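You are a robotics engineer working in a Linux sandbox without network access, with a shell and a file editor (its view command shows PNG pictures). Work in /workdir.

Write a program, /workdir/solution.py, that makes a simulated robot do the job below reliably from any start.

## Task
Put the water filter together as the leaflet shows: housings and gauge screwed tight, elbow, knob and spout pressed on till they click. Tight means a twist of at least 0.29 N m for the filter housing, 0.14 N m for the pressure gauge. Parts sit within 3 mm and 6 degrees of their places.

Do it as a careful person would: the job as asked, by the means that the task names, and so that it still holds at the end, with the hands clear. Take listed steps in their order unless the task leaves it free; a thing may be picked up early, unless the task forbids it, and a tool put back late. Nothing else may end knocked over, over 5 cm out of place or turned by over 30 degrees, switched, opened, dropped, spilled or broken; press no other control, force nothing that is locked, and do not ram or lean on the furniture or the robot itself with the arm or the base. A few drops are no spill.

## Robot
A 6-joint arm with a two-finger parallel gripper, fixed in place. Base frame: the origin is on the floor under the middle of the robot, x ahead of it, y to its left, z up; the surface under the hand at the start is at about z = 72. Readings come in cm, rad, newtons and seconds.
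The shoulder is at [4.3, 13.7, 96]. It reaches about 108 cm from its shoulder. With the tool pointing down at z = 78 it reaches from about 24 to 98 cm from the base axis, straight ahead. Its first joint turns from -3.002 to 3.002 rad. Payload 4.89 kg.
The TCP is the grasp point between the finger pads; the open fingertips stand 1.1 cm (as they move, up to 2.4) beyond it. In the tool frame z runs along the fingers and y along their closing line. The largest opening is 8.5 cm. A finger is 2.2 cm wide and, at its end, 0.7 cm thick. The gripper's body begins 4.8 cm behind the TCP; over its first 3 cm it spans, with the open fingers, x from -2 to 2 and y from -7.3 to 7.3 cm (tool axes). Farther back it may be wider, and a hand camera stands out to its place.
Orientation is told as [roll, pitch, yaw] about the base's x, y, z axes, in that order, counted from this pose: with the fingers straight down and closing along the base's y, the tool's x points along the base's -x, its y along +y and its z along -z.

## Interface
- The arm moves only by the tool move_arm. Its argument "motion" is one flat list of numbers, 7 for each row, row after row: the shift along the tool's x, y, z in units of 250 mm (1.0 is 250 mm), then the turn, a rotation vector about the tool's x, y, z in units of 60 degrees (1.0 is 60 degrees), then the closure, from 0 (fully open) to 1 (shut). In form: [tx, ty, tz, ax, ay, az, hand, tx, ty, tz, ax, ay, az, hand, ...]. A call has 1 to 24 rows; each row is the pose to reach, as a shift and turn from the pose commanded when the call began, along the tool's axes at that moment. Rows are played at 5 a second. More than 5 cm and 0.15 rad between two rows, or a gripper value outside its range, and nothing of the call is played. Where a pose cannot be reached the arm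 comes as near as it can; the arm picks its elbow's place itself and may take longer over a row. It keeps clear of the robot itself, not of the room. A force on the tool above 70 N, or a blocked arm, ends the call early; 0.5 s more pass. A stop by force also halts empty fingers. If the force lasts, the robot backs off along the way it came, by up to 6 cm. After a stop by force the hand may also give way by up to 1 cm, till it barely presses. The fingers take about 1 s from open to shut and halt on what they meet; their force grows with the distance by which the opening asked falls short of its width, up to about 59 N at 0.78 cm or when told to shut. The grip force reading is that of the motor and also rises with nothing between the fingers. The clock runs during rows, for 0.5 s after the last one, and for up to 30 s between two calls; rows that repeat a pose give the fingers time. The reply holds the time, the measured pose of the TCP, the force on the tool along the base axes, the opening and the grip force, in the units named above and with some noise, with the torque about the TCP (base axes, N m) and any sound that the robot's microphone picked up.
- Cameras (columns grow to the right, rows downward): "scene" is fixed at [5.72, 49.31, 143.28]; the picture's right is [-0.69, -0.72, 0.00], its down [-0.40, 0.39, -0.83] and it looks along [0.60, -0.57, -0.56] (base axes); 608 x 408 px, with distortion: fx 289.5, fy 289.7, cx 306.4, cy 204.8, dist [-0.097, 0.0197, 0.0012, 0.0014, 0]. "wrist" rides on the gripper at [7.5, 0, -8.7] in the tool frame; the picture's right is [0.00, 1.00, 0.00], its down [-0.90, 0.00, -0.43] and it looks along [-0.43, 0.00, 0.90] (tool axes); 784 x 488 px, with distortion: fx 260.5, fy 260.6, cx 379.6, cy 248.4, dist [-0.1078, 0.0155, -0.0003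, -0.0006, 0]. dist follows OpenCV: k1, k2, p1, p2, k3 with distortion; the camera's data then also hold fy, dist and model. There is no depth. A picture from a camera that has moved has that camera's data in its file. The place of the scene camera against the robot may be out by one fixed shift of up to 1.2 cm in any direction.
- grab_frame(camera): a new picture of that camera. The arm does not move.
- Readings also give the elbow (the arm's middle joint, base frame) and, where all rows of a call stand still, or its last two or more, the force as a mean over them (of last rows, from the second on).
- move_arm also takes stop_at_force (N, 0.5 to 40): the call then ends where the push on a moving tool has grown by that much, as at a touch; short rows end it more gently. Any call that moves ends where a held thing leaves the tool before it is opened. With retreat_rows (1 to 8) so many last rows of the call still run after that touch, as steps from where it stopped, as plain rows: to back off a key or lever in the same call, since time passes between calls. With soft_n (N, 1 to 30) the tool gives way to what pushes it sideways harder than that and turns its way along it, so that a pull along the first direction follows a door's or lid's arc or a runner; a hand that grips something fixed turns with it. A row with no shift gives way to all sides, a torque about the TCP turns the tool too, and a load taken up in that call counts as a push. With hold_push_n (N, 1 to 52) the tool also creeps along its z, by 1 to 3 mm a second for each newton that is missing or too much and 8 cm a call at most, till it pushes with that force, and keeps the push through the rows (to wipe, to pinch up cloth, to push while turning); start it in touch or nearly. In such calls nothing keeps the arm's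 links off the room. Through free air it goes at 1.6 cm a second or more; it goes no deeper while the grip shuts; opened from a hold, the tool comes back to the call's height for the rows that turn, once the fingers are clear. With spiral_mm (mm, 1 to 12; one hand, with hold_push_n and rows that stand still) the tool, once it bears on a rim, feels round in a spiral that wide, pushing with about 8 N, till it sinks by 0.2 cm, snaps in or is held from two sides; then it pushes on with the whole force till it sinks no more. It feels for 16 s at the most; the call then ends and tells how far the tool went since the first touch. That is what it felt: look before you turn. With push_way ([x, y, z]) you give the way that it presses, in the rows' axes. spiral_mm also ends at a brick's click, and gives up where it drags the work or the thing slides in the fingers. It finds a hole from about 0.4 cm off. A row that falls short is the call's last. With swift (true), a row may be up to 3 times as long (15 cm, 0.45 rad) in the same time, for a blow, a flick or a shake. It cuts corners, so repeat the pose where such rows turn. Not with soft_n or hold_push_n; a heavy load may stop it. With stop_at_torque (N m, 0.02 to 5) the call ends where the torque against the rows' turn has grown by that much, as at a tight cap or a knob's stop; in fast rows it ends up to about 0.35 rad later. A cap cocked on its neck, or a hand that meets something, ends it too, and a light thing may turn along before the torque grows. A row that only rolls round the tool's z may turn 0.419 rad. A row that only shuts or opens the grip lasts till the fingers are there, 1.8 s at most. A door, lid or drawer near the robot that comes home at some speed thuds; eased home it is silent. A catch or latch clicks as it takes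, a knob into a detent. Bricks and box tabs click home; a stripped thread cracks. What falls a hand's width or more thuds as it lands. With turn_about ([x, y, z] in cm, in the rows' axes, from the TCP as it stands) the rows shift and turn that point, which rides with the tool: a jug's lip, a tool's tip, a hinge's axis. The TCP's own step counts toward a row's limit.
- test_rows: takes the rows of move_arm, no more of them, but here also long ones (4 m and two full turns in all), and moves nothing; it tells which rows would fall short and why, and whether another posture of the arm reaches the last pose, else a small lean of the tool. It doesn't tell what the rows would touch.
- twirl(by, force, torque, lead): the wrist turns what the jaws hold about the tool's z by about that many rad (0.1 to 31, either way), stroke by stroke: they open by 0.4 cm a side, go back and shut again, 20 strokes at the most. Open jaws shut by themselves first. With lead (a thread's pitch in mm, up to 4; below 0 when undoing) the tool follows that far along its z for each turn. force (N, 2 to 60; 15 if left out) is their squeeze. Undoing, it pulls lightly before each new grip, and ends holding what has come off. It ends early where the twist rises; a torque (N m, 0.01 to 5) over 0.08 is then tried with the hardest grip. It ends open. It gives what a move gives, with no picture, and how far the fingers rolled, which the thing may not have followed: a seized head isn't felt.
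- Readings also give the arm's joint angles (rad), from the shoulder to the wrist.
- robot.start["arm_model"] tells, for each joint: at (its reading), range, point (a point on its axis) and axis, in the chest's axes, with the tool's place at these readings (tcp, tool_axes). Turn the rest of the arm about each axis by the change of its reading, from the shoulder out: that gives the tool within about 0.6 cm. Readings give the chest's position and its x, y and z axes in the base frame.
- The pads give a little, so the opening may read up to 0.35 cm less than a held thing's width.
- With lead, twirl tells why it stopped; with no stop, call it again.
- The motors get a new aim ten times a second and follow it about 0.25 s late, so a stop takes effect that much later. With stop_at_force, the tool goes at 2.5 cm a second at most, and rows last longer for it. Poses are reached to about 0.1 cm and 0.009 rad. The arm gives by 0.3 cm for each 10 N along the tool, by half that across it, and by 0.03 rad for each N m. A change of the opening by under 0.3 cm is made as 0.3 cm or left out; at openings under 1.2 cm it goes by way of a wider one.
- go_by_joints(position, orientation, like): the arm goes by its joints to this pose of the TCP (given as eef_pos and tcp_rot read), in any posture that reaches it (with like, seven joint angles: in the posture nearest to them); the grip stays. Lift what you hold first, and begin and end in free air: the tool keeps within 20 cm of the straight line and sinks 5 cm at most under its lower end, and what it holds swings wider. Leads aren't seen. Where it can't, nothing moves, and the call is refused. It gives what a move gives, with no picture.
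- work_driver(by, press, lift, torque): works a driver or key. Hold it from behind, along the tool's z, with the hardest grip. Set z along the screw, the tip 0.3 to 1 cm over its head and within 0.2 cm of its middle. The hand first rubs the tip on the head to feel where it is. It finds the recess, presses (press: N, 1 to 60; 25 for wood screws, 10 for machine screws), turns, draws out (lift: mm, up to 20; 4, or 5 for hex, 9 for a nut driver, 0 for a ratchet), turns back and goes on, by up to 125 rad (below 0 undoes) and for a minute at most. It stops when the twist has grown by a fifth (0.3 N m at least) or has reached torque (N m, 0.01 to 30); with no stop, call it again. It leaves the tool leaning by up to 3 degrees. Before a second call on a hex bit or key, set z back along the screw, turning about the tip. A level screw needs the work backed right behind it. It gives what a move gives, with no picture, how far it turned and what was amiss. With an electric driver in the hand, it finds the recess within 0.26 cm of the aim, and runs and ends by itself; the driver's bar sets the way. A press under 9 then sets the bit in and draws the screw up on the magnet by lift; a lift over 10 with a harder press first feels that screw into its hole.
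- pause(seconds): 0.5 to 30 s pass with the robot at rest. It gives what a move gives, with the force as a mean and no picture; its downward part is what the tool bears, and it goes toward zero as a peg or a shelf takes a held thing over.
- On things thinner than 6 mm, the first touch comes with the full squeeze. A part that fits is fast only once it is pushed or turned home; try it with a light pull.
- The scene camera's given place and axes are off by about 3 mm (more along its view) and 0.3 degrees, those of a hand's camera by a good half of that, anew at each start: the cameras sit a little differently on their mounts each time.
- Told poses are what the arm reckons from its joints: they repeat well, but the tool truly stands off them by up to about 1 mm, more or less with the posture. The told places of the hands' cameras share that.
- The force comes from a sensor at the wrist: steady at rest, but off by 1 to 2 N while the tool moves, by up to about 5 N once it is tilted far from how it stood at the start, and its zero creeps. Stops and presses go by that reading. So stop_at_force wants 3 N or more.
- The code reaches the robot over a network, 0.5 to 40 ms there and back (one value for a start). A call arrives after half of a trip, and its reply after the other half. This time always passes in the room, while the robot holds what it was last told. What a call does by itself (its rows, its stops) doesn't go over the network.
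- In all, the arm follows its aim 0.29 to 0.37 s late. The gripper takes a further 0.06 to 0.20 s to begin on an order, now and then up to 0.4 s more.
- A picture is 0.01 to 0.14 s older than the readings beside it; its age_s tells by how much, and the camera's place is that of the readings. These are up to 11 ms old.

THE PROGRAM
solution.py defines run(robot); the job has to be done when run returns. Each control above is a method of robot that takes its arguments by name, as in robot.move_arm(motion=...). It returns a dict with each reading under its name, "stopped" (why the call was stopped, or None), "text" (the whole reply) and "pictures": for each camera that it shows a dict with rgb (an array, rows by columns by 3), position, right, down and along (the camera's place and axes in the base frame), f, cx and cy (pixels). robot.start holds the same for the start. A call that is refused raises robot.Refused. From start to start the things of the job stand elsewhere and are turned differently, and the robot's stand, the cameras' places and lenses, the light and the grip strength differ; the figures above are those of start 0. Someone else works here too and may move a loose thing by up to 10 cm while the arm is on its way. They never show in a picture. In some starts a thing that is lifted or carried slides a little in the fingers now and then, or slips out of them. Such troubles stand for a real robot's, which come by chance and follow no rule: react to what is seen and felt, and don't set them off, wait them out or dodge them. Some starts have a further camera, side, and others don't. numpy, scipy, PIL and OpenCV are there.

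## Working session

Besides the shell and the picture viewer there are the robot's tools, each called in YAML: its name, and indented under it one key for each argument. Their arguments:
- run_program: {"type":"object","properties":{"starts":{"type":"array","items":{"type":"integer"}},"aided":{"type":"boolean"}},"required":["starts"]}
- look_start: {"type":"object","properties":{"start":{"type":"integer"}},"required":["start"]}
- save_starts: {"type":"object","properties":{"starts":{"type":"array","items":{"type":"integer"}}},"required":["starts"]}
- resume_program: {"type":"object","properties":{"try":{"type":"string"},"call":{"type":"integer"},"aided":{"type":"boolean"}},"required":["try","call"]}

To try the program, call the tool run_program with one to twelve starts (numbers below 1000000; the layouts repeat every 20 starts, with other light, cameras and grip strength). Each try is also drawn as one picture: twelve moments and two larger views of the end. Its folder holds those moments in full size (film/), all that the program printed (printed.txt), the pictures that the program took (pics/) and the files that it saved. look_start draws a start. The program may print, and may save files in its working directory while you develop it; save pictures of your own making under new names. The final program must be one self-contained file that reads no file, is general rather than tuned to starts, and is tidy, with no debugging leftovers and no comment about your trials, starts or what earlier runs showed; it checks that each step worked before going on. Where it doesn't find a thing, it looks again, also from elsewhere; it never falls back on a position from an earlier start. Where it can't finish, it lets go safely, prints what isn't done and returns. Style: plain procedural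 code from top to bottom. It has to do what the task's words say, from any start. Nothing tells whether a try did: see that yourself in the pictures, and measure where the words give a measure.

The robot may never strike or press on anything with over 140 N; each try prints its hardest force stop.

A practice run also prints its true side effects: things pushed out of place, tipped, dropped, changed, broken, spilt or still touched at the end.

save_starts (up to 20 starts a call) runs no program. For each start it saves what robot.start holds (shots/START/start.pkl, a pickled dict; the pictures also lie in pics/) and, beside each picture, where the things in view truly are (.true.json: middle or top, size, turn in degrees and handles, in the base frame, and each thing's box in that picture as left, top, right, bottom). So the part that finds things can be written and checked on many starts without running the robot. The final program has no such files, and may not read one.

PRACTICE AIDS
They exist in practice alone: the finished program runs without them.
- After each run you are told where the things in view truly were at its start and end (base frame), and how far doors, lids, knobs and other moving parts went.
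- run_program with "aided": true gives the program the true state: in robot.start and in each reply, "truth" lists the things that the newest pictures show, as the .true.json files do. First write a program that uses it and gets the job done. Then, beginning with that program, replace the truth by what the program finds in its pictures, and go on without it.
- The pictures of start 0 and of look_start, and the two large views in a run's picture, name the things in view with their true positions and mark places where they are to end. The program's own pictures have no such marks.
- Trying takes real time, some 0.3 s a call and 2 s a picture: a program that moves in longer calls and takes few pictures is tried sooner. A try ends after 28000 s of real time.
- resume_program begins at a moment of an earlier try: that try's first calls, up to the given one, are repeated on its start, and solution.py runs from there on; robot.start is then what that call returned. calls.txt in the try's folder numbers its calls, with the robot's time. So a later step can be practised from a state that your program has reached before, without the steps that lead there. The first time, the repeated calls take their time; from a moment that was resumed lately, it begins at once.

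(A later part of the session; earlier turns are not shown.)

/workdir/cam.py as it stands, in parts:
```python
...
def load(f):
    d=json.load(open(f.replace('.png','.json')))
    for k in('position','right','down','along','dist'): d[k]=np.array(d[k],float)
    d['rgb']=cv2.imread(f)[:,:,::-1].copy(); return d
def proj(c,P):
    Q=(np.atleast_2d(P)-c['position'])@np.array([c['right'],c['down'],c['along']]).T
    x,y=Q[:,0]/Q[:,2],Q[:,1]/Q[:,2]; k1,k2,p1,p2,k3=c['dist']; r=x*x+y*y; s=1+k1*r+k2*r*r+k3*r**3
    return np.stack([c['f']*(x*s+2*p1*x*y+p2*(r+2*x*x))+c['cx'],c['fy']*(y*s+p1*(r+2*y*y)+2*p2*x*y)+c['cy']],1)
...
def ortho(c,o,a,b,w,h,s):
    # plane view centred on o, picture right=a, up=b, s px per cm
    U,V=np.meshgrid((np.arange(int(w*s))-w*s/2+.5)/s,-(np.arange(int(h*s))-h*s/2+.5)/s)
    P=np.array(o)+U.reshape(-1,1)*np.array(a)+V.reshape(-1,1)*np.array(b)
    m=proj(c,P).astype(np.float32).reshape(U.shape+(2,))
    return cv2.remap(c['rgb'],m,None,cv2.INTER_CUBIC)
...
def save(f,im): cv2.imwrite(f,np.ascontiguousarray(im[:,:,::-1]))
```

View /workdir/v/a.png

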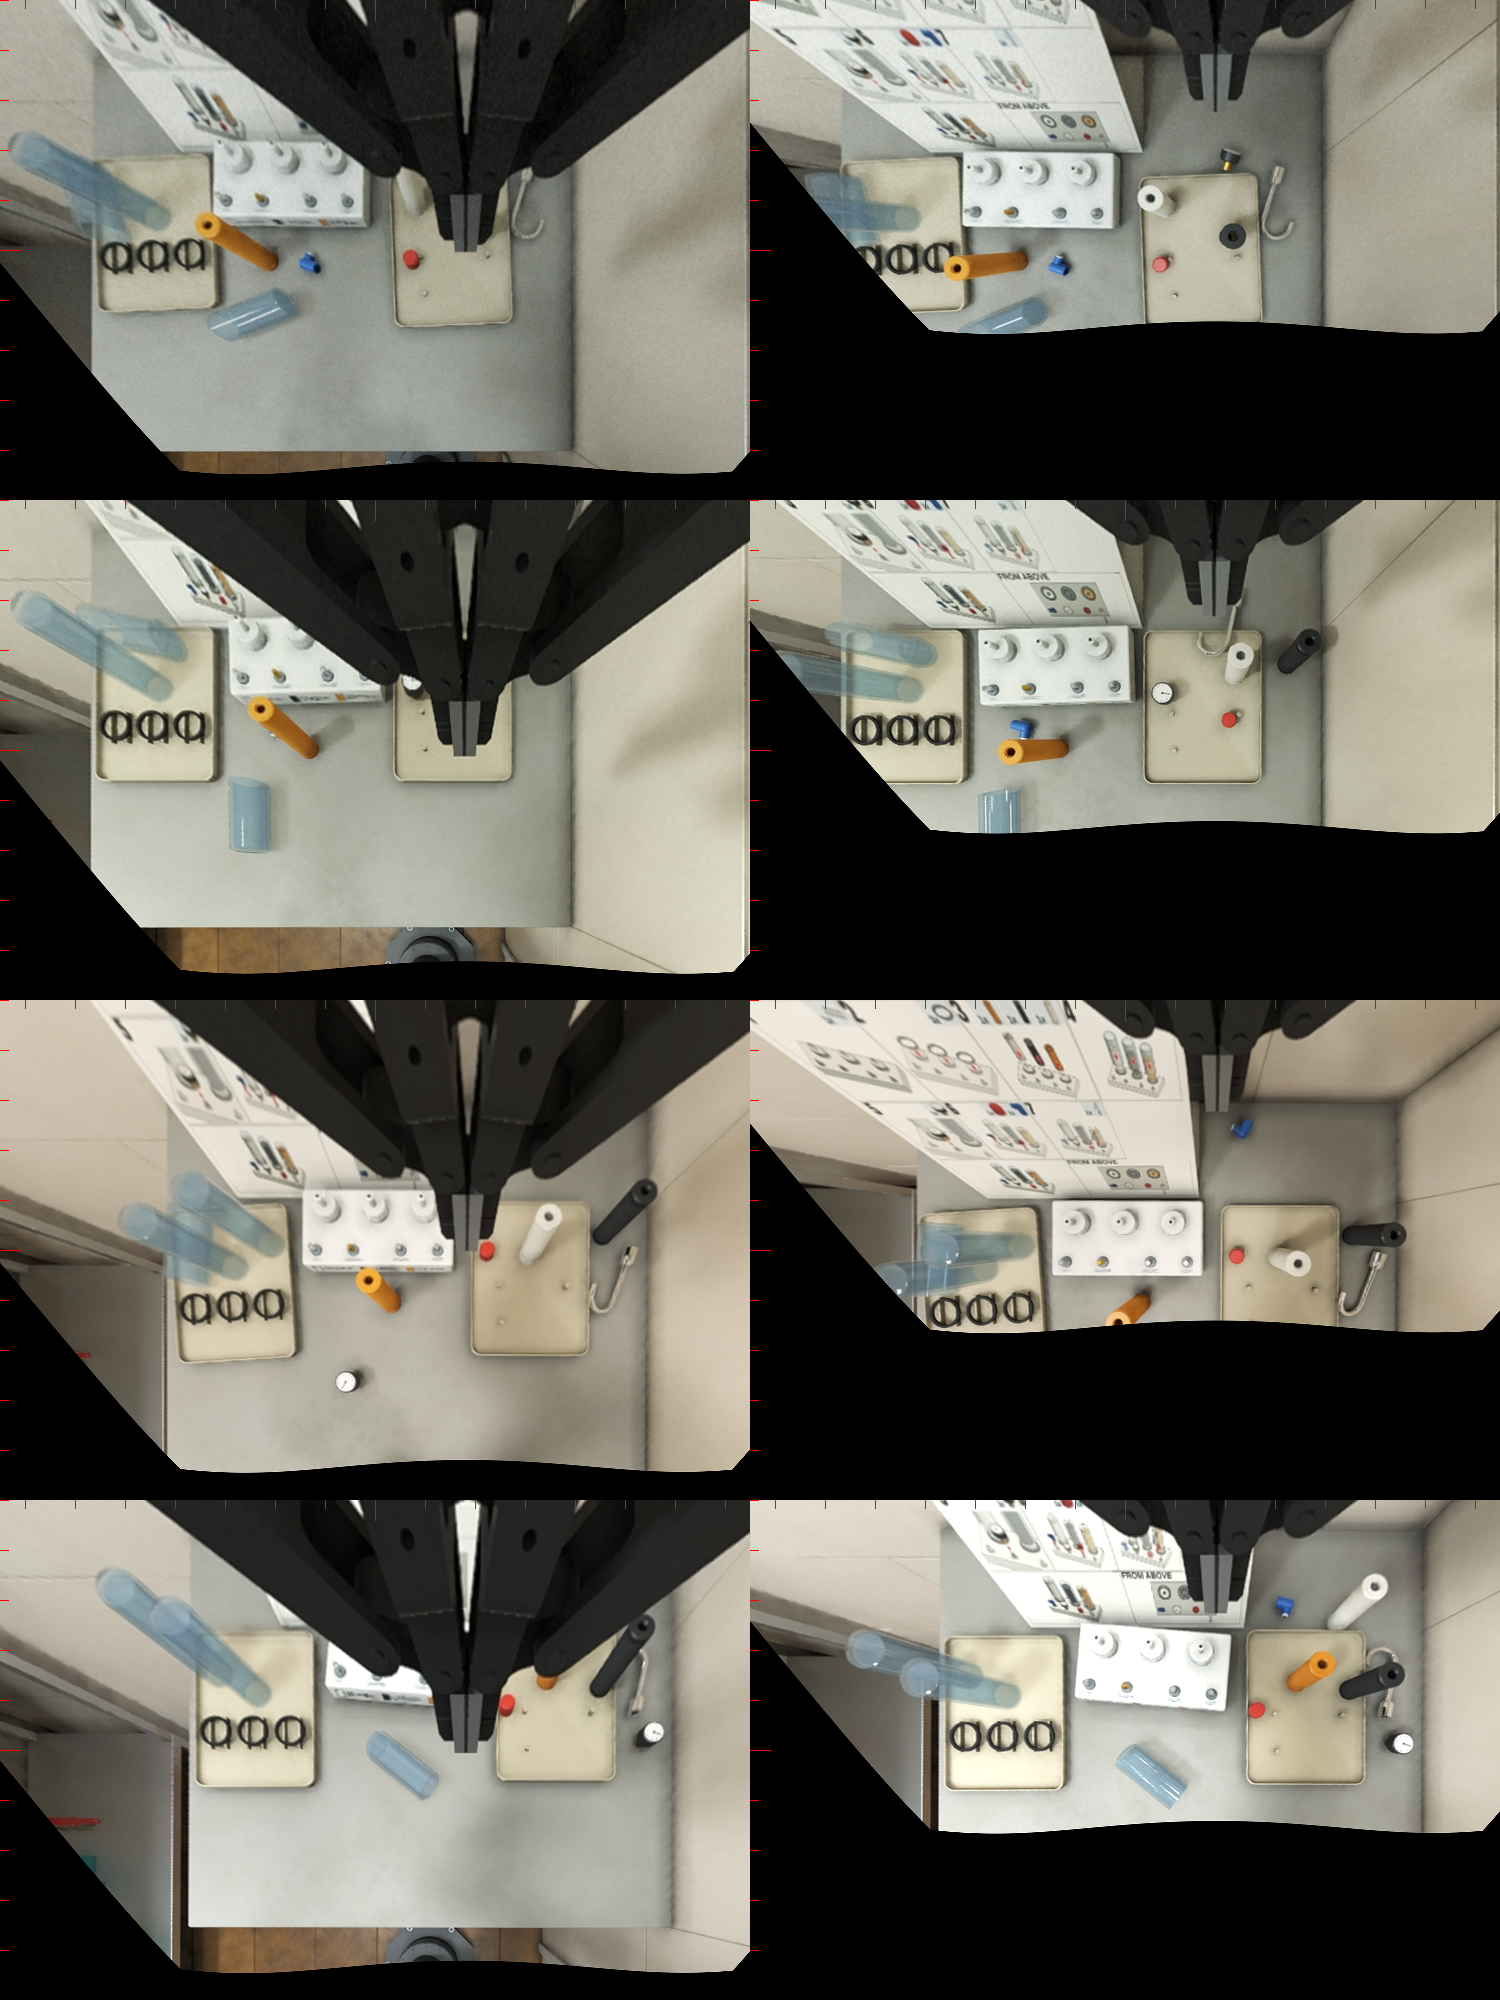

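run_program:
  starts: [2,5,6,7,8,9,10,11]

```text
start 2: the program ran to its end; ended at 14 s after 14 calls; force stops 0; side effects: none; picture: runs/015_start2/film.png
truly, at the start (base frame, cm): filter base middle [71.8, 9.4, 75.4], turned -90.0 degrees; housing seal middle [59.0, 43.9, 73.6], turned -88.0 degrees; sediment cartridge middle [58.2, -37.4, 77.2], turned 45.0 degrees; housing seal middle [59.3, 36.8, 73.6], turned -88.0 degrees; carbon cartridge middle [74.6, -27.3, 77.8], turned -170.0 degrees; housing seal middle [59.5, 29.7, 73.6], turned -88.0 degrees; softener cartridge middle [92.5, -13.9, 77.2], turned -165.0 degrees; filter housing middle [74.7, 37.7, 75.4], turned -119.0 degrees; filter housing middle [67.3, 37.1, 79.0], turned -88.0 degrees; filter housing middle [54.3, 14.9, 74.8], turned 152.0 degrees; inlet elbow middle [82.7, -31.4, 72.9], turned 92.0 degrees; pressure gauge middle [55.7, -0.6, 73.7], turned -73.0 degrees; valve knob middle [70.7, -14.1, 73.7], turned -156.0 degrees; swan spout middle [62.7, -15.0, 73.4], turned -38.0 degrees; draining tray middle [63.7, -20.6, 72.9], turned -90.0 degrees; leaflet middle [89.2, 12.4, 85.3], turned -90.0 degrees
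truly, at the end (base frame, cm): filter base middle [71.8, 9.4, 75.4], turned -90.0 degrees; housing seal middle [59.0, 43.9, 73.6], turned -88.0 degrees; sediment cartridge middle [58.2, -37.4, 77.2], turned 45.0 degrees; housing seal middle [59.3, 36.8, 73.6], turned -88.0 degrees; carbon cartridge middle [74.6, -27.3, 77.8], turned -170.0 degrees; housing seal middle [59.5, 29.7, 73.6], turned -88.0 degrees; softener cartridge middle [92.5, -13.9, 77.2], turned -165.0 degrees; filter housing middle [74.7, 37.7, 75.4], turned -119.0 degrees; filter housing middle [67.3, 37.1, 79.0], turned -88.0 degrees; filter housing middle [54.3, 14.9, 74.8], turned 152.0 degrees; inlet elbow middle [82.7, -31.4, 72.9], turned 92.0 degrees; pressure gauge middle [55.7, -0.6, 73.7], turned -73.0 degrees; valve knob middle [70.7, -14.1, 73.7], turned -156.0 degrees; swan spout middle [62.7, -15.0, 73.4], turned -38.0 degrees; draining tray middle [63.7, -20.6, 72.9], turned -90.0 degrees; leaflet middle [89.2, 12.4, 85.3], turned -90.0 degrees

start 5: the program ran to its end; ended at 15 s after 14 calls; force stops 0; side effects: none; picture: runs/015_start5/film.png
truly, at the start (base frame, cm): filter base middle [77.2, 8.4, 75.4], turned -90.0 degrees; housing seal middle [63.1, 45.9, 73.6], turned -92.0 degrees; sediment cartridge middle [62.9, 1.5, 77.2], turned 178.0 degrees; housing seal middle [62.8, 38.8, 73.6], turned -92.0 degrees; carbon cartridge middle [88.1, -17.4, 77.2], turned -152.0 degrees; housing seal middle [62.5, 31.7, 73.6], turned -92.0 degrees; softener cartridge middle [71.2, -14.3, 77.8], turned -54.0 degrees; filter housing middle [73.0, 46.4, 75.4], turned -138.0 degrees; filter housing middle [70.8, 38.5, 79.0], turned -92.0 degrees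; filter housing middle [57.9, 14.2, 74.8], turned 147.0 degrees; inlet elbow middle [72.9, -33.6, 73.5], turned 72.0 degrees; pressure gauge middle [64.3, -35.8, 73.7], turned -130.0 degrees; valve knob middle [75.4, -22.0, 73.7], turned -124.0 degrees; swan spout middle [77.5, -36.0, 72.9], turned 163.0 degrees; draining tray middle [67.3, 38.6, 72.7], turned -92.0 degrees; draining tray middle [68.0, -19.0, 72.9], turned -89.0 degrees
truly, at the end (base frame, cm): filter base middle [77.2, 8.4, 75.4], turned -90.0 degrees; housing seal middle [63.1, 45.9, 73.6], turned -92.0 degrees; sediment cartridge middle [62.9, 1.5, 77.2], turned 178.0 degrees; housing seal middle [62.8, 38.8, 73.6], turned -92.0 degrees; carbon cartridge middle [88.1, -17.4, 77.2], turned -152.0 degrees; housing seal middle [62.5, 31.7, 73.6], turned -92.0 degrees; softener cartridge middle [71.2, -14.3, 77.8], turned -54.0 degrees; filter housing middle [73.0, 46.4, 75.4], turned -138.0 degrees; filter housing middle [70.8, 38.5, 79.0], turned -92.0 degrees; filter housing middle [57.9, 14.2, 74.8], turned 147.0 degrees; inlet elbow middle [72.9, -33.6, 73.5], turned 72.0 degrees; pressure gauge middle [64.3, -35.8, 73.7], turned -130.0 degrees; valve knob middle [75.4, -22.0, 73.7], turned -124.0 degrees; swan spout middle [77.5, -36.0, 72.9], turned 163.0 degrees; draining tray middle [68.0, -19.0, 72.9], turned -89.0 degrees; leaflet middle [94.6, 12.4, 85.3], turned -90.0 degrees

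start 6: the program ran to its end; ended at 15 s after 14 calls; force stops 0; side effects: none; picture: runs/015_start6/film.png
truly, at the start (base frame, cm): filter base middle [67.2, -6.6, 75.4], turned -90.0 degrees; housing seal middle [51.7, 30.2, 73.6], turned -87.0 degrees; sediment cartridge middle [55.0, -12.1, 77.2], turned 180.0 degrees; housing seal middle [52.1, 23.1, 73.6], turned -87.0 degrees; carbon cartridge middle [61.9, -31.2, 77.8], turned 88.0 degrees; housing seal middle [52.5, 16.0, 73.6], turned -87.0 degrees; softener cartridge middle [53.0, -5.8, 77.2], turned -150.0 degrees; filter housing middle [50.1, 5.7, 74.8], turned 127.0 degrees; filter housing middle [60.1, 23.6, 79.0], turned -87.0 degrees; filter housing middle [64.5, 16.3, 79.0], turned -87.0 degrees; inlet elbow middle [68.0, -28.8, 73.5], turned 71.0 degrees; pressure gauge middle [54.4, -54.1, 73.7], turned -9.0 degrees; valve knob middle [63.5, -39.6, 73.7], turned -16.0 degrees; swan spout middle [74.6, -42.3, 73.8], turned -179.0 degrees; draining tray middle [58.7, -35.6, 72.9], turned -90.0 degrees
truly, at the end (base frame, cm): filter base middle [67.2, -6.6, 75.4], turned -90.0 degrees; housing seal middle [51.7, 30.2, 73.6], turned -87.0 degrees; sediment cartridge middle [55.0, -12.1, 77.2], turned 180.0 degrees; housing seal middle [52.1, 23.1, 73.6], turned -87.0 degrees; carbon cartridge middle [61.9, -31.2, 77.8], turned 88.0 degrees; housing seal middle [52.5, 16.0, 73.6], turned -87.0 degrees; softener cartridge middle [53.0, -5.8, 77.2], turned -150.0 degrees; filter housing middle [53.4, 1.4, 74.8], turned -53.0 degrees; filter housing middle [60.1, 23.6, 79.0], turned -87.0 degrees; filter housing middle [64.5, 16.3, 79.0], turned -87.0 degrees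; inlet elbow middle [68.0, -28.8, 73.5], turned 71.0 degrees; pressure gauge middle [54.4, -54.1, 73.7], turned -9.0 degrees; valve knob middle [63.5, -39.6, 73.7], turned -16.0 degrees; swan spout middle [74.6, -42.3, 73.8], turned -179.0 degrees; leaflet middle [84.2, -2.6, 85.3], turned -90.0 degrees; draining tray middle [58.7, -35.6, 72.9], turned -90.0 degrees

start 7: the program ran to its end; ended at 13 s after 14 calls; force stops 0; side effects: none; picture: runs/015_start7/film.png
truly, at the start (base frame, cm): filter base middle [87.2, -1.6, 75.4], turned -90.0 degrees; housing seal middle [74.2, 34.5, 73.6], turned -90.0 degrees; sediment cartridge middle [85.1, -39.8, 77.8], turned -106.0 degrees; housing seal middle [74.2, 27.4, 73.6], turned -90.0 degrees; carbon cartridge middle [93.3, -26.0, 77.2], turned -170.0 degrees; housing seal middle [74.2, 20.3, 73.6], turned -90.0 degrees; softener cartridge middle [76.9, -36.4, 77.8], turned -55.0 degrees; filter housing middle [67.8, 28.7, 75.4], turned 22.0 degrees; filter housing middle [82.2, 27.4, 79.0], turned -90.0 degrees; filter housing middle [74.1, 9.8, 75.1], turned -155.0 degrees; inlet elbow middle [62.8, 4.0, 72.9], turned -121.0 degrees; pressure gauge middle [73.4, -2.7, 73.7], turned -89.0 degrees; valve knob middle [70.4, -50.0, 73.1], turned 77.0 degrees; swan spout middle [85.8, -46.9, 72.8], turned -37.0 degrees
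truly, at the end (base frame, cm): filter base middle [87.2, -1.6, 75.4], turned -90.0 degrees; housing seal middle [74.2, 34.5, 73.6], turned -90.0 degrees; sediment cartridge middle [85.1, -39.8, 77.8], turned -106.0 degrees; housing seal middle [74.2, 27.4, 73.6], turned -90.0 degrees; carbon cartridge middle [93.3, -26.0, 77.2], turned -170.0 degrees; housing seal middle [74.2, 20.3, 73.6], turned -90.0 degrees; softener cartridge middle [76.9, -36.4, 77.8], turned -55.0 degrees; filter housing middle [67.8, 28.7, 75.4], turned 22.0 degrees; filter housing middle [82.2, 27.4, 79.0], turned -90.0 degrees; filter housing middle [74.1, 9.8, 75.1], turned -155.0 degrees; inlet elbow middle [62.8, 4.0, 72.9], turned -121.0 degrees; pressure gauge middle [73.4, -2.7, 73.7], turned -89.0 degrees; valve knob middle [70.4, -50.0, 73.1], turned 77.0 degrees; swan spout middle [85.8, -46.9, 72.8], turned -37.0 degrees; draining tray middle [75.8, -30.5, 72.9], turned -94.0 degrees; leaflet middle [104.2, 2.4, 85.3], turned -90.0 degrees

start 8: the program ran to its end; ended at 15 s after 14 calls; force stops 0; side effects: none; picture: runs/015_start8/film.png
truly, at the start (base frame, cm): filter base middle [81.4, 14.2, 75.4], turned -89.0 degrees; housing seal middle [68.5, 50.2, 73.6], turned -95.0 degrees; sediment cartridge middle [69.0, 8.1, 77.2], turned -180.0 degrees; housing seal middle [67.9, 43.1, 73.6], turned -95.0 degrees; carbon cartridge middle [81.2, -21.1, 77.8], turned -39.0 degrees; housing seal middle [67.3, 36.0, 73.6], turned -95.0 degrees; softener cartridge middle [61.2, 13.9, 77.2], turned -96.0 degrees; filter housing middle [80.5, 49.6, 79.0], turned -95.0 degrees; filter housing middle [75.9, 42.5, 79.0], turned -95.0 degrees; filter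 housing middle [53.5, 22.7, 74.8], turned 75.0 degrees; inlet elbow middle [99.2, -7.7, 72.9], turned 27.0 degrees; pressure gauge middle [75.1, -7.2, 74.3], turned -113.0 degrees; valve knob middle [95.3, -14.2, 73.1], turned -60.0 degrees; swan spout middle [78.5, -30.5, 73.4], turned 144.0 degrees; draining tray middle [72.7, -17.3, 72.9], turned -94.0 degrees; leaflet middle [99.8, 18.1, 85.3], turned -90.0 degrees
truly, at the end (base frame, cm): filter base middle [81.4, 14.2, 75.4], turned -89.0 degrees; housing seal middle [68.5, 50.2, 73.6], turned -95.0 degrees; sediment cartridge middle [69.0, 8.1, 77.2], turned -180.0 degrees; housing seal middle [67.9, 43.1, 73.6], turned -95.0 degrees; carbon cartridge middle [81.2, -21.1, 77.8], turned -39.0 degrees; housing seal middle [67.3, 36.0, 73.6], turned -95.0 degrees; softener cartridge middle [61.2, 13.9, 77.2], turned -96.0 degrees; filter housing middle [80.5, 49.6, 79.0], turned -95.0 degrees; filter housing middle [75.9, 42.5, 79.0], turned -95.0 degrees; filter housing middle [53.5, 22.7, 74.8], turned 75.0 degrees; inlet elbow middle [99.2, -7.7, 72.9], turned 27.0 degrees; pressure gauge middle [75.1, -7.2, 74.3], turned -113.0 degrees; valve knob middle [95.3, -14.2, 73.1], turned -60.0 degrees; swan spout middle [78.5, -30.5, 73.4], turned 144.0 degrees; draining tray middle [72.7, -17.3, 72.9], turned -94.0 degrees

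start 9: the program ran to its end; ended at 13 s after 14 calls; force stops 0; side effects: none; picture: runs/015_start9/film.png
truly, at the start (base frame, cm): filter base middle [71.0, 8.0, 75.4], turned -86.0 degrees; housing seal middle [56.9, 45.8, 73.6], turned -92.0 degrees; sediment cartridge middle [84.9, -17.6, 77.2], turned 92.0 degrees; housing seal middle [56.7, 38.7, 73.6], turned -92.0 degrees; carbon cartridge middle [67.5, -29.7, 77.8], turned 145.0 degrees; housing seal middle [56.4, 31.6, 73.6], turned -92.0 degrees; softener cartridge middle [71.9, -19.6, 77.8], turned 25.0 degrees; filter housing middle [71.9, 46.1, 79.0], turned -121.0 degrees; filter housing middle [64.7, 38.4, 79.0], turned -92.0 degrees; filter housing middle [53.3, 16.8, 74.8], turned 141.0 degrees; inlet elbow middle [61.1, -17.0, 73.5], turned 105.0 degrees; pressure gauge middle [51.6, 0.6, 73.7], turned 143.0 degrees; valve knob middle [74.2, -29.1, 73.7], turned -141.0 degrees; swan spout middle [66.8, -36.3, 72.8], turned -9.0 degrees; draining tray middle [61.5, -20.9, 72.9], turned -94.0 degrees
truly, at the end (base frame, cm): filter base middle [71.0, 8.0, 75.4], turned -86.0 degrees; housing seal middle [56.9, 45.8, 73.6], turned -92.0 degrees; sediment cartridge middle [84.9, -17.6, 77.2], turned 92.0 degrees; housing seal middle [56.7, 38.7, 73.6], turned -92.0 degrees; carbon cartridge middle [67.5, -29.7, 77.8], turned 145.0 degrees; housing seal middle [56.4, 31.6, 73.6], turned -92.0 degrees; softener cartridge middle [71.9, -19.6, 77.8], turned 25.0 degrees; filter housing middle [71.9, 46.1, 79.0], turned -121.0 degrees; filter housing middle [64.7, 38.4, 79.0], turned -92.0 degrees; filter housing middle [53.3, 16.8, 74.8], turned 141.0 degrees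; inlet elbow middle [61.1, -17.0, 73.5], turned 105.0 degrees; pressure gauge middle [51.6, 0.6, 73.7], turned 143.0 degrees; valve knob middle [74.2, -29.1, 73.7], turned -141.0 degrees; swan spout middle [66.8, -36.3, 72.8], turned -9.0 degrees; draining tray middle [61.5, -20.9, 72.9], turned -94.0 degrees; leaflet middle [89.2, 12.4, 85.3], turned -90.0 degrees

start 10: the program ran to its end; ended at 15 s after 14 calls; force stops 0; side effects: none; picture: runs/015_start10/film.png
truly, at the start (base frame, cm): filter base middle [76.8, -0.7, 75.4], turned -91.0 degrees; housing seal middle [63.4, 34.9, 73.6], turned -94.0 degrees; sediment cartridge middle [87.8, -41.8, 77.2], turned -36.0 degrees; housing seal middle [62.8, 27.8, 73.6], turned -94.0 degrees; carbon cartridge middle [64.2, -47.7, 77.2], turned 166.0 degrees; housing seal middle [62.3, 20.7, 73.6], turned -94.0 degrees; softener cartridge middle [75.6, -34.8, 77.8], turned 165.0 degrees; filter housing middle [78.3, 35.0, 79.0], turned -35.0 degrees; filter housing middle [70.8, 27.2, 79.0], turned -94.0 degrees; filter housing middle [74.3, 19.4, 79.0], turned -94.0 degrees; inlet elbow middle [59.6, 3.6, 72.9], turned 65.0 degrees; pressure gauge middle [58.5, -9.5, 73.7], turned -61.0 degrees; valve knob middle [65.4, -8.2, 73.1], turned 33.0 degrees; swan spout middle [66.3, -29.9, 73.4], turned -57.0 degrees; draining tray middle [67.3, 27.5, 72.7], turned -94.0 degrees
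truly, at the end (base frame, cm): filter base middle [76.8, -0.7, 75.4], turned -91.0 degrees; housing seal middle [63.4, 34.9, 73.6], turned -94.0 degrees; sediment cartridge middle [87.8, -41.8, 77.2], turned -36.0 degrees; housing seal middle [62.8, 27.8, 73.6], turned -94.0 degrees; carbon cartridge middle [64.2, -47.7, 77.2], turned 166.0 degrees; housing seal middle [62.3, 20.7, 73.6], turned -94.0 degrees; softener cartridge middle [75.6, -34.8, 77.8], turned 165.0 degrees; filter housing middle [78.3, 35.0, 79.0], turned -35.0 degrees; filter housing middle [70.8, 27.2, 79.0], turned -94.0 degrees; filter housing middle [74.3, 19.4, 79.0], turned -94.0 degrees; inlet elbow middle [59.6, 3.6, 72.9], turned 65.0 degrees; pressure gauge middle [58.5, -9.5, 73.7], turned -61.0 degrees; valve knob middle [65.4, -8.2, 73.1], turned 33.0 degrees; swan spout middle [66.3, -29.9, 73.4], turned -57.0 degrees; leaflet middle [94.2, 2.4, 85.3], turned -90.0 degrees; draining tray middle [67.3, -28.4, 72.9], turned -90.0 degrees

start 11: the program ran to its end; ended at 15 s after 14 calls; force stops 0; side effects: none; picture: runs/015_start11/film.png
truly, at the start (base frame, cm): filter base middle [77.2, 8.4, 75.4], turned -90.0 degrees; housing seal middle [64.2, 44.5, 73.6], turned -90.0 degrees; sediment cartridge middle [74.1, -19.3, 77.8], turned -105.0 degrees; housing seal middle [64.2, 37.4, 73.6], turned -90.0 degrees; carbon cartridge middle [67.3, -27.6, 77.8], turned -135.0 degrees; housing seal middle [64.2, 30.3, 73.6], turned -90.0 degrees; softener cartridge middle [82.8, -39.0, 77.2], turned -20.0 degrees; filter housing middle [60.8, 17.7, 74.8], turned 100.0 degrees; filter housing middle [72.2, 37.4, 79.0], turned -90.0 degrees; filter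 housing middle [51.4, 22.8, 74.8], turned 97.0 degrees; inlet elbow middle [75.5, -39.6, 72.9], turned 92.0 degrees; pressure gauge middle [64.2, 0.7, 73.7], turned -176.0 degrees; valve knob middle [49.7, 2.8, 73.1], turned -132.0 degrees; swan spout middle [85.9, -26.0, 72.8], turned 115.0 degrees; draining tray middle [68.7, -20.6, 72.9], turned -90.0 degrees
truly, at the end (base frame, cm): filter base middle [77.2, 8.4, 75.4], turned -90.0 degrees; housing seal middle [64.2, 44.5, 73.6], turned -90.0 degrees; sediment cartridge middle [74.1, -19.3, 77.8], turned -105.0 degrees; housing seal middle [64.2, 37.4, 73.6], turned -90.0 degrees; carbon cartridge middle [67.3, -27.6, 77.8], turned -135.0 degrees; housing seal middle [64.2, 30.3, 73.6], turned -90.0 degrees; softener cartridge middle [82.8, -39.0, 77.2], turned -20.0 degrees; filter housing middle [60.8, 17.7, 74.8], turned 100.0 degrees; filter housing middle [72.2, 37.4, 79.0], turned -90.0 degrees; filter housing middle [51.4, 22.8, 74.8], turned 97.0 degrees; inlet elbow middle [75.5, -39.6, 72.9], turned 92.0 degrees; pressure gauge middle [64.2, 0.7, 73.7], turned -176.0 degrees; valve knob middle [49.7, 2.8, 73.1], turned -132.0 degrees; swan spout middle [85.9, -26.0, 72.8], turned 115.0 degrees; draining tray middle [68.7, -20.6, 72.9], turned -90.0 degrees; leaflet middle [94.2, 12.4, 85.3], turned -90.0 degrees
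```

run_program:
  starts: [12,13,14,15,16,17,18,19]

```text
start 12: the program ran to its end; ended at 16 s after 14 calls; force stops 0; side effects: none; picture: runs/016_start12/film.png
truly, at the start (base frame, cm): filter base middle [75.7, -7.1, 75.4], turned -95.0 degrees; housing seal middle [64.0, 30.9, 73.6], turned -92.0 degrees; sediment cartridge middle [77.6, -38.2, 77.8], turned -108.0 degrees; housing seal middle [63.8, 23.8, 73.6], turned -92.0 degrees; carbon cartridge middle [79.9, -44.9, 77.8], turned -80.0 degrees; housing seal middle [63.5, 16.6, 73.6], turned -92.0 degrees; softener cartridge middle [76.2, -28.4, 77.8], turned -90.0 degrees; filter housing middle [76.1, 30.8, 79.0], turned -92.0 degrees; filter housing middle [71.8, 23.5, 79.0], turned -92.0 degrees; filter housing middle [75.5, 15.8, 79.0], turned -92.0 degrees; inlet elbow middle [81.1, -29.8, 73.5], turned -20.0 degrees; pressure gauge middle [71.1, -40.3, 74.3], turned -174.0 degrees; valve knob middle [89.4, -33.0, 73.1], turned -63.0 degrees; swan spout middle [72.2, -52.6, 72.8], turned 6.0 degrees; draining tray middle [68.3, 23.6, 72.7], turned -92.0 degrees
truly, at the end (base frame, cm): filter base middle [75.7, -7.1, 75.4], turned -95.0 degrees; housing seal middle [64.0, 30.9, 73.6], turned -92.0 degrees; sediment cartridge middle [77.6, -38.2, 77.8], turned -108.0 degrees; housing seal middle [63.8, 23.8, 73.6], turned -92.0 degrees; carbon cartridge middle [79.9, -44.9, 77.8], turned -80.0 degrees; housing seal middle [63.5, 16.6, 73.6], turned -92.0 degrees; softener cartridge middle [76.2, -28.4, 77.8], turned -90.0 degrees; filter housing middle [76.1, 30.8, 79.0], turned -92.0 degrees; filter housing middle [71.8, 23.5, 79.0], turned -92.0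 degrees; filter housing middle [75.5, 15.8, 79.0], turned -92.0 degrees; inlet elbow middle [81.1, -29.8, 73.5], turned -20.0 degrees; pressure gauge middle [71.1, -40.3, 74.3], turned -174.0 degrees; valve knob middle [89.4, -33.0, 73.1], turned -63.0 degrees; swan spout middle [72.2, -52.6, 72.8], turned 6.0 degrees; leaflet middle [94.2, -2.6, 85.3], turned -90.0 degrees; draining tray middle [68.7, -35.6, 72.9], turned -90.0 degrees

start 13: the program ran to its end; ended at 15 s after 14 calls; force stops 0; side effects: none; picture: runs/016_start13/film.png
truly, at the start (base frame, cm): filter base middle [77.2, 3.4, 75.4], turned -90.0 degrees; housing seal middle [64.2, 39.5, 73.6], turned -90.0 degrees; sediment cartridge middle [65.1, -0.3, 77.2], turned 103.0 degrees; housing seal middle [64.2, 32.4, 73.6], turned -90.0 degrees; carbon cartridge middle [76.9, -31.2, 77.8], turned 169.0 degrees; housing seal middle [64.2, 25.3, 73.6], turned -90.0 degrees; softener cartridge middle [57.6, 3.8, 77.2], turned 138.0 degrees; filter housing middle [80.4, 35.2, 75.4], turned 104.0 degrees; filter housing middle [72.2, 32.4, 79.0], turned -90.0 degrees; filter housing middle [60.4, 13.4, 74.8], turned -38.0 degrees; inlet elbow middle [70.6, -19.1, 73.5], turned -137.0 degrees; pressure gauge middle [53.4, -3.7, 73.7], turned -77.0 degrees; valve knob middle [69.3, -40.3, 73.1], turned -85.0 degrees; swan spout middle [62.3, -14.6, 73.9], turned 89.0 degrees; draining tray middle [68.7, 32.4, 72.7], turned -90.0 degrees; draining tray middle [64.8, -23.1, 72.9], turned -91.0 degrees
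truly, at the end (base frame, cm): filter base middle [77.2, 3.4, 75.4], turned -90.0 degrees; housing seal middle [64.2, 39.5, 73.6], turned -90.0 degrees; sediment cartridge middle [65.1, -0.3, 77.2], turned 103.0 degrees; housing seal middle [64.2, 32.4, 73.6], turned -90.0 degrees; carbon cartridge middle [76.9, -31.2, 77.8], turned 169.0 degrees; housing seal middle [64.2, 25.3, 73.6], turned -90.0 degrees; softener cartridge middle [57.6, 3.8, 77.2], turned 138.0 degrees; filter housing middle [80.4, 35.2, 75.4], turned 104.0 degrees; filter housing middle [72.2, 32.4, 79.0], turned -90.0 degrees; filter housing middle [60.4, 13.4, 74.8], turned -38.0 degrees; inlet elbow middle [70.6, -19.1, 73.5], turned -137.0 degrees; pressure gauge middle [53.4, -3.7, 73.7], turned -77.0 degrees; valve knob middle [69.3, -40.3, 73.1], turned -85.0 degrees; swan spout middle [62.3, -14.6, 73.9], turned 89.0 degrees; draining tray middle [64.8, -23.1, 72.9], turned -91.0 degrees; leaflet middle [94.2, 7.4, 85.3], turned -90.0 degrees

start 14: the program ran to its end; ended at 15 s after 14 calls; force stops 0; side effects: none; picture: runs/016_start14/film.png
truly, at the start (base frame, cm): filter base middle [82.2, 3.4, 75.4], turned -90.0 degrees; housing seal middle [68.3, 40.9, 73.6], turned -92.0 degrees; sediment cartridge middle [78.2, -23.9, 77.8], turned -176.0 degrees; housing seal middle [68.0, 33.8, 73.6], turned -92.0 degrees; carbon cartridge middle [97.1, -28.9, 77.2], turned -161.0 degrees; housing seal middle [67.7, 26.6, 73.6], turned -92.0 degrees; softener cartridge middle [94.5, -18.0, 77.2], turned 10.0 degrees; filter housing middle [70.2, 16.7, 78.4], turned 98.0 degrees; filter housing middle [76.0, 33.4, 79.0], turned -92.0 degrees; filter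 housing middle [67.4, 3.2, 74.8], turned 157.0 degrees; inlet elbow middle [58.7, 0.9, 72.9], turned -98.0 degrees; pressure gauge middle [57.5, 9.5, 73.7], turned -24.0 degrees; valve knob middle [68.9, -8.9, 73.1], turned -51.0 degrees; swan spout middle [81.5, -29.9, 73.4], turned -42.0 degrees
truly, at the end (base frame, cm): filter base middle [82.2, 3.4, 75.4], turned -90.0 degrees; housing seal middle [68.3, 40.9, 73.6], turned -92.0 degrees; sediment cartridge middle [78.2, -23.9, 77.8], turned -176.0 degrees; housing seal middle [68.0, 33.8, 73.6], turned -92.0 degrees; carbon cartridge middle [97.1, -28.9, 77.2], turned -161.0 degrees; housing seal middle [67.7, 26.6, 73.6], turned -92.0 degrees; softener cartridge middle [94.5, -18.0, 77.2], turned 10.0 degrees; filter housing middle [70.2, 16.7, 78.4], turned 98.0 degrees; filter housing middle [76.0, 33.4, 79.0], turned -92.0 degrees; filter housing middle [67.4, 3.2, 74.8], turned 157.0 degrees; inlet elbow middle [58.7, 0.9, 72.9], turned -98.0 degrees; pressure gauge middle [57.5, 9.5, 73.7], turned -24.0 degrees; valve knob middle [68.9, -8.9, 73.1], turned -51.0 degrees; swan spout middle [81.5, -29.9, 73.4], turned -42.0 degrees; draining tray middle [73.7, -25.6, 72.9], turned -90.0 degrees; leaflet middle [99.2, 7.4, 85.3], turned -90.0 degrees

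start 15: the program ran to its end; ended at 14 s after 14 calls; force stops 0; side effects: none; picture: runs/016_start15/film.png
truly, at the start (base frame, cm): filter base middle [76.5, 3.2, 75.4], turned -90.0 degrees; housing seal middle [61.6, 39.4, 73.6], turned -87.0 degrees; sediment cartridge middle [55.9, -4.3, 77.2], turned -165.0 degrees; housing seal middle [62.0, 32.3, 73.6], turned -87.0 degrees; carbon cartridge middle [76.5, -33.4, 77.8], turned -74.0 degrees; housing seal middle [62.4, 25.2, 73.6], turned -87.0 degrees; softener cartridge middle [79.2, -18.8, 77.8], turned 117.0 degrees; filter housing middle [95.3, 36.4, 74.8], turned -32.0 degrees; filter housing middle [70.0, 32.7, 79.0], turned -87.0 degrees; filter housing middle [74.4, 25.4, 79.0], turned -87.0 degrees; inlet elbow middle [63.6, 10.2, 72.9], turned 172.0 degrees; pressure gauge middle [63.4, -7.9, 73.7], turned -133.0 degrees; valve knob middle [67.5, -19.1, 73.7], turned 32.0 degrees; swan spout middle [68.6, -42.5, 72.8], turned 156.0 degrees; draining tray middle [66.6, -24.9, 72.9], turned -91.0 degrees
truly, at the end (base frame, cm): filter base middle [76.5, 3.2, 75.4], turned -90.0 degrees; housing seal middle [61.6, 39.4, 73.6], turned -87.0 degrees; sediment cartridge middle [55.9, -4.3, 77.2], turned -165.0 degrees; housing seal middle [62.0, 32.3, 73.6], turned -87.0 degrees; carbon cartridge middle [76.5, -33.4, 77.8], turned -74.0 degrees; housing seal middle [62.4, 25.2, 73.6], turned -87.0 degrees; softener cartridge middle [79.2, -18.8, 77.8], turned 117.0 degrees; filter housing middle [95.3, 36.4, 74.8], turned -32.0 degrees; filter housing middle [70.0, 32.7, 79.0], turned -87.0 degrees; filter housing middle [74.4, 25.4, 79.0], turned -87.0 degrees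; inlet elbow middle [63.6, 10.2, 72.9], turned 172.0 degrees; pressure gauge middle [63.4, -7.9, 73.7], turned -133.0 degrees; valve knob middle [67.5, -19.1, 73.7], turned 32.0 degrees; swan spout middle [68.6, -42.5, 72.8], turned 156.0 degrees; draining tray middle [66.6, -24.9, 72.9], turned -91.0 degrees; leaflet middle [94.2, 7.4, 85.3], turned -90.0 degrees

start 16: the program ran to its end; ended at 15 s after 14 calls; force stops 0; side effects: none; picture: runs/016_start16/film.png
truly, at the start (base frame, cm): filter base middle [87.2, 3.4, 75.4], turned -90.0 degrees; housing seal middle [71.1, 39.4, 73.6], turned -95.0 degrees; sediment cartridge middle [72.2, -5.4, 77.2], turned -172.0 degrees; housing seal middle [70.4, 32.3, 73.6], turned -95.0 degrees; carbon cartridge middle [90.6, -25.8, 77.8], turned -157.0 degrees; housing seal middle [69.7, 25.2, 73.6], turned -95.0 degrees; softener cartridge middle [84.0, -22.6, 77.8], turned 25.0 degrees; filter housing middle [83.3, 38.7, 75.4], turned -28.0 degrees; filter housing middle [78.4, 31.6, 79.0], turned -95.0 degrees; filter housing middle [67.7, 9.0, 74.8], turned -112.0 degrees; inlet elbow middle [60.3, -1.4, 72.9], turned 75.0 degrees; pressure gauge middle [88.8, -15.3, 74.3], turned 75.0 degrees; valve knob middle [84.6, -34.9, 73.7], turned -19.0 degrees; swan spout middle [78.9, -41.2, 72.8], turned -176.0 degrees
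truly, at the end (base frame, cm): filter base middle [87.2, 3.4, 75.4], turned -90.0 degrees; housing seal middle [71.1, 39.4, 73.6], turned -95.0 degrees; sediment cartridge middle [72.2, -5.4, 77.2], turned -172.0 degrees; housing seal middle [70.4, 32.3, 73.6], turned -95.0 degrees; carbon cartridge middle [90.6, -25.8, 77.8], turned -157.0 degrees; housing seal middle [69.7, 25.2, 73.6], turned -95.0 degrees; softener cartridge middle [84.0, -22.6, 77.8], turned 25.0 degrees; filter housing middle [83.3, 38.7, 75.4], turned -28.0 degrees; filter housing middle [78.4, 31.6, 79.0], turned -95.0 degrees; filter housing middle [67.7, 9.0, 74.8], turned -112.0 degrees; inlet elbow middle [60.3, -1.4, 72.9], turned 75.0 degrees; pressure gauge middle [88.8, -15.3, 74.3], turned 75.0 degrees; valve knob middle [84.6, -34.9, 73.7], turned -19.0 degrees; swan spout middle [78.9, -41.2, 72.8], turned -176.0 degrees; draining tray middle [78.7, -25.6, 72.9], turned -90.0 degrees; leaflet middle [104.2, 7.4, 85.3], turned -90.0 degrees

start 17: the program ran to its end; ended at 15 s after 14 calls; force stops 0; side effects: none; picture: runs/016_start17/film.png
truly, at the start (base frame, cm): filter base middle [77.2, 8.4, 75.4], turned -90.0 degrees; housing seal middle [63.8, 44.7, 73.6], turned -89.0 degrees; sediment cartridge middle [62.6, 3.4, 77.2], turned 17.0 degrees; housing seal middle [63.9, 37.6, 73.6], turned -89.0 degrees; carbon cartridge middle [88.5, -15.5, 77.2], turned 150.0 degrees; housing seal middle [64.0, 30.4, 73.6], turned -89.0 degrees; softener cartridge middle [74.5, -32.1, 77.8], turned -100.0 degrees; filter housing middle [56.4, 45.4, 79.0], turned 101.0 degrees; filter housing middle [71.9, 37.7, 79.0], turned -89.0 degrees; filter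 housing middle [56.4, 16.3, 74.8], turned 71.0 degrees; inlet elbow middle [89.7, -32.4, 72.9], turned 31.0 degrees; pressure gauge middle [54.8, 6.3, 73.7], turned -102.0 degrees; valve knob middle [67.1, -39.3, 73.1], turned -75.0 degrees; swan spout middle [68.9, -31.1, 73.9], turned -94.0 degrees; draining tray middle [68.4, 37.6, 72.7], turned -89.0 degrees; leaflet middle [94.9, 13.4, 85.3], turned -89.0 degrees
truly, at the end (base frame, cm): filter base middle [77.2, 8.4, 75.4], turned -90.0 degrees; housing seal middle [63.8, 44.7, 73.6], turned -89.0 degrees; sediment cartridge middle [62.6, 3.4, 77.2], turned 17.0 degrees; housing seal middle [63.9, 37.6, 73.6], turned -89.0 degrees; carbon cartridge middle [88.5, -15.5, 77.2], turned 150.0 degrees; housing seal middle [64.0, 30.4, 73.6], turned -89.0 degrees; softener cartridge middle [74.5, -32.1, 77.8], turned -100.0 degrees; filter housing middle [56.4, 45.4, 79.0], turned 101.0 degrees; filter housing middle [71.9, 37.7, 79.0], turned -89.0 degrees; filter housing middle [56.4, 16.3, 74.8], turned 71.0 degrees; inlet elbow middle [89.7, -32.4, 72.9], turned 31.0 degrees; pressure gauge middle [54.8, 6.3, 73.7], turned -102.0 degrees; valve knob middle [67.1, -39.3, 73.1], turned -75.0 degrees; swan spout middle [68.9, -31.1, 73.9], turned -94.0 degrees; draining tray middle [67.5, -22.7, 72.9], turned -94.0 degrees; leaflet middle [94.9, 13.4, 85.3], turned -89.0 degrees

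start 18: the program ran to its end; ended at 14 s after 14 calls; force stops 0; side effects: none; picture: runs/016_start18/film.png
truly, at the start (base frame, cm): filter base middle [72.2, -6.6, 75.4], turned -90.0 degrees; housing seal middle [59.2, 29.5, 73.6], turned -90.0 degrees; sediment cartridge middle [59.3, -53.0, 77.2], turned 143.0 degrees; housing seal middle [59.2, 22.4, 73.6], turned -90.0 degrees; carbon cartridge middle [71.2, -42.8, 77.8], turned -90.0 degrees; housing seal middle [59.2, 15.3, 73.6], turned -90.0 degrees; softener cartridge middle [57.2, -17.0, 77.2], turned -168.0 degrees; filter housing middle [71.2, 29.9, 79.0], turned -90.0 degrees; filter housing middle [67.2, 22.4, 79.0], turned -90.0 degrees; filter housing middle [47.1, -9.8, 74.8], turned 33.0 degrees; inlet elbow middle [65.5, -44.8, 73.5], turned 80.0 degrees; pressure gauge middle [63.3, -28.0, 74.3], turned -18.0 degrees; valve knob middle [76.9, -31.6, 73.7], turned 118.0 degrees; swan spout middle [77.0, -49.4, 72.8], turned 6.0 degrees; leaflet middle [90.0, -3.7, 85.3], turned -89.0 degrees; draining tray middle [63.7, -35.6, 72.9], turned -90.0 degrees
truly, at the end (base frame, cm): filter base middle [72.2, -6.6, 75.4], turned -90.0 degrees; housing seal middle [59.2, 29.5, 73.6], turned -90.0 degrees; sediment cartridge middle [59.3, -53.0, 77.2], turned 143.0 degrees; housing seal middle [59.2, 22.4, 73.6], turned -90.0 degrees; carbon cartridge middle [71.2, -42.8, 77.8], turned -90.0 degrees; housing seal middle [59.2, 15.3, 73.6], turned -90.0 degrees; softener cartridge middle [57.2, -17.0, 77.2], turned -168.0 degrees; filter housing middle [71.2, 29.9, 79.0], turned -90.0 degrees; filter housing middle [67.2, 22.4, 79.0], turned -90.0 degrees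; filter housing middle [47.1, -9.8, 74.8], turned 33.0 degrees; inlet elbow middle [65.5, -44.8, 73.5], turned 80.0 degrees; pressure gauge middle [63.3, -28.0, 74.3], turned -18.0 degrees; valve knob middle [76.9, -31.6, 73.7], turned 118.0 degrees; swan spout middle [77.0, -49.4, 72.8], turned 6.0 degrees; leaflet middle [90.0, -3.7, 85.3], turned -89.0 degrees; draining tray middle [63.7, -35.6, 72.9], turned -90.0 degrees

start 19: the program ran to its end; ended at 16 s after 14 calls; force stops 0; side effects: none; picture: runs/016_start19/film.png
truly, at the start (base frame, cm): filter base middle [75.6, 9.0, 75.4], turned -85.0 degrees; housing seal middle [62.4, 44.8, 73.6], turned -87.0 degrees; sediment cartridge middle [59.4, 7.9, 77.2], turned -76.0 degrees; housing seal middle [62.8, 37.7, 73.6], turned -87.0 degrees; carbon cartridge middle [79.4, -27.0, 77.8], turned 14.0 degrees; housing seal middle [63.2, 30.6, 73.6], turned -87.0 degrees; softener cartridge middle [85.6, -37.9, 77.2], turned 135.0 degrees; filter housing middle [74.3, 45.9, 79.0], turned -87.0 degrees; filter housing middle [70.8, 38.1, 79.0], turned -87.0 degrees; filter housing middle [88.9, 39.9, 74.8], turned -10.0 degrees; inlet elbow middle [56.6, 2.0, 72.9], turned -103.0 degrees; pressure gauge middle [50.5, 13.3, 73.7], turned 126.0 degrees; valve knob middle [81.4, -14.5, 73.7], turned -26.0 degrees; swan spout middle [70.6, -15.4, 73.4], turned -5.0 degrees; draining tray middle [67.3, 37.9, 72.7], turned -87.0 degrees
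truly, at the end (base frame, cm): filter base middle [75.6, 9.0, 75.4], turned -85.0 degrees; housing seal middle [62.4, 44.8, 73.6], turned -87.0 degrees; sediment cartridge middle [59.4, 7.9, 77.2], turned -76.0 degrees; housing seal middle [62.8, 37.7, 73.6], turned -87.0 degrees; carbon cartridge middle [79.4, -27.0, 77.8], turned 14.0 degrees; housing seal middle [63.2, 30.6, 73.6], turned -87.0 degrees; softener cartridge middle [85.6, -37.9, 77.2], turned 135.0 degrees; filter housing middle [74.3, 45.9, 79.0], turned -87.0 degrees; filter housing middle [70.8, 38.1, 79.0], turned -87.0 degrees; filter housing middle [88.9, 39.9, 74.8], turned -10.0 degrees; inlet elbow middle [56.6, 2.0, 72.9], turned -103.0 degrees; pressure gauge middle [50.5, 13.3, 73.7], turned 126.0 degrees; valve knob middle [81.4, -14.5, 73.7], turned -26.0 degrees; swan spout middle [70.6, -15.4, 73.4], turned -5.0 degrees; draining tray middle [68.7, -20.6, 72.9], turned -90.0 degrees; leaflet middle [94.2, 12.4, 85.3], turned -90.0 degrees
```

```bash
cd /workdir
cat > data.py <<'E'
import glob,re,json,numpy as np
from cam import load
def survey(s):
    d=[d for r in('014','015','016') for d in glob.glob(f'runs/{r}_start{s}')][0]
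    return [load(f) for f in sorted(glob.glob(d+'/pics/*wrist.png'))[-6:]]
def truth(s):
    T=[];on=False
    for l in open('all_truth.txt'):
        if l.startswith('=='): on=int(l.split()[1])==s; continue
        if on:
            m=re.match(r'\s+(.*?)\s+(\[.*?\]) (\[.*?\]) (\S+) (\S+) (\S+)',l)
            T.append(dict(name=m[1],c=np.array(json.loads(m[2])),yaw=float(m[4]),tilt=float(m[5])))
    if s==3: T.append(dict(name='inlet elbow',c=np.array([93.9,-23.1,72.9]),yaw=-122,tilt=90))
    if s==6:
        for t in T:
            if t['name']=='filter housing' and t['c'][0]<51: t['c']=np.array([53.4,1.4,74.8])
    return T
E
python3 - <<'E'
from cam import *
import data
ims=[]
for s in range(20):
    cs=data.survey(s); T=data.truth(s)
    t=[t for t in T if 'spout' in t['name']][0]
    best=[]
    for c in cs:
        uv=proj(c,t['c']+[4,0,0])[0]; uv0=proj(c,t['c']-[6,0,0])[0]
        best.append(np.linalg.norm(c['position']-t['c'])+(50 if uv[1]>290 and abs(uv[0]-380)<(uv[1]-240)*1.3 else 0)+(50 if uv0[1]<0 else 0))
    c=cs[np.argmin(best)]
    im=ortho(c,[t['c'][0],t['c'][1],73],[0,-1,0],[1,0,0],24,24,13)
    cv2.putText(im,str(s),(4,20),0,.7,(255,0,0),2); ims.append(im)
save('v/a.png',np.vstack([np.hstack(ims[i:i+5]) for i in range(0,20,5)]))
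E
```

```text
(no output)
```

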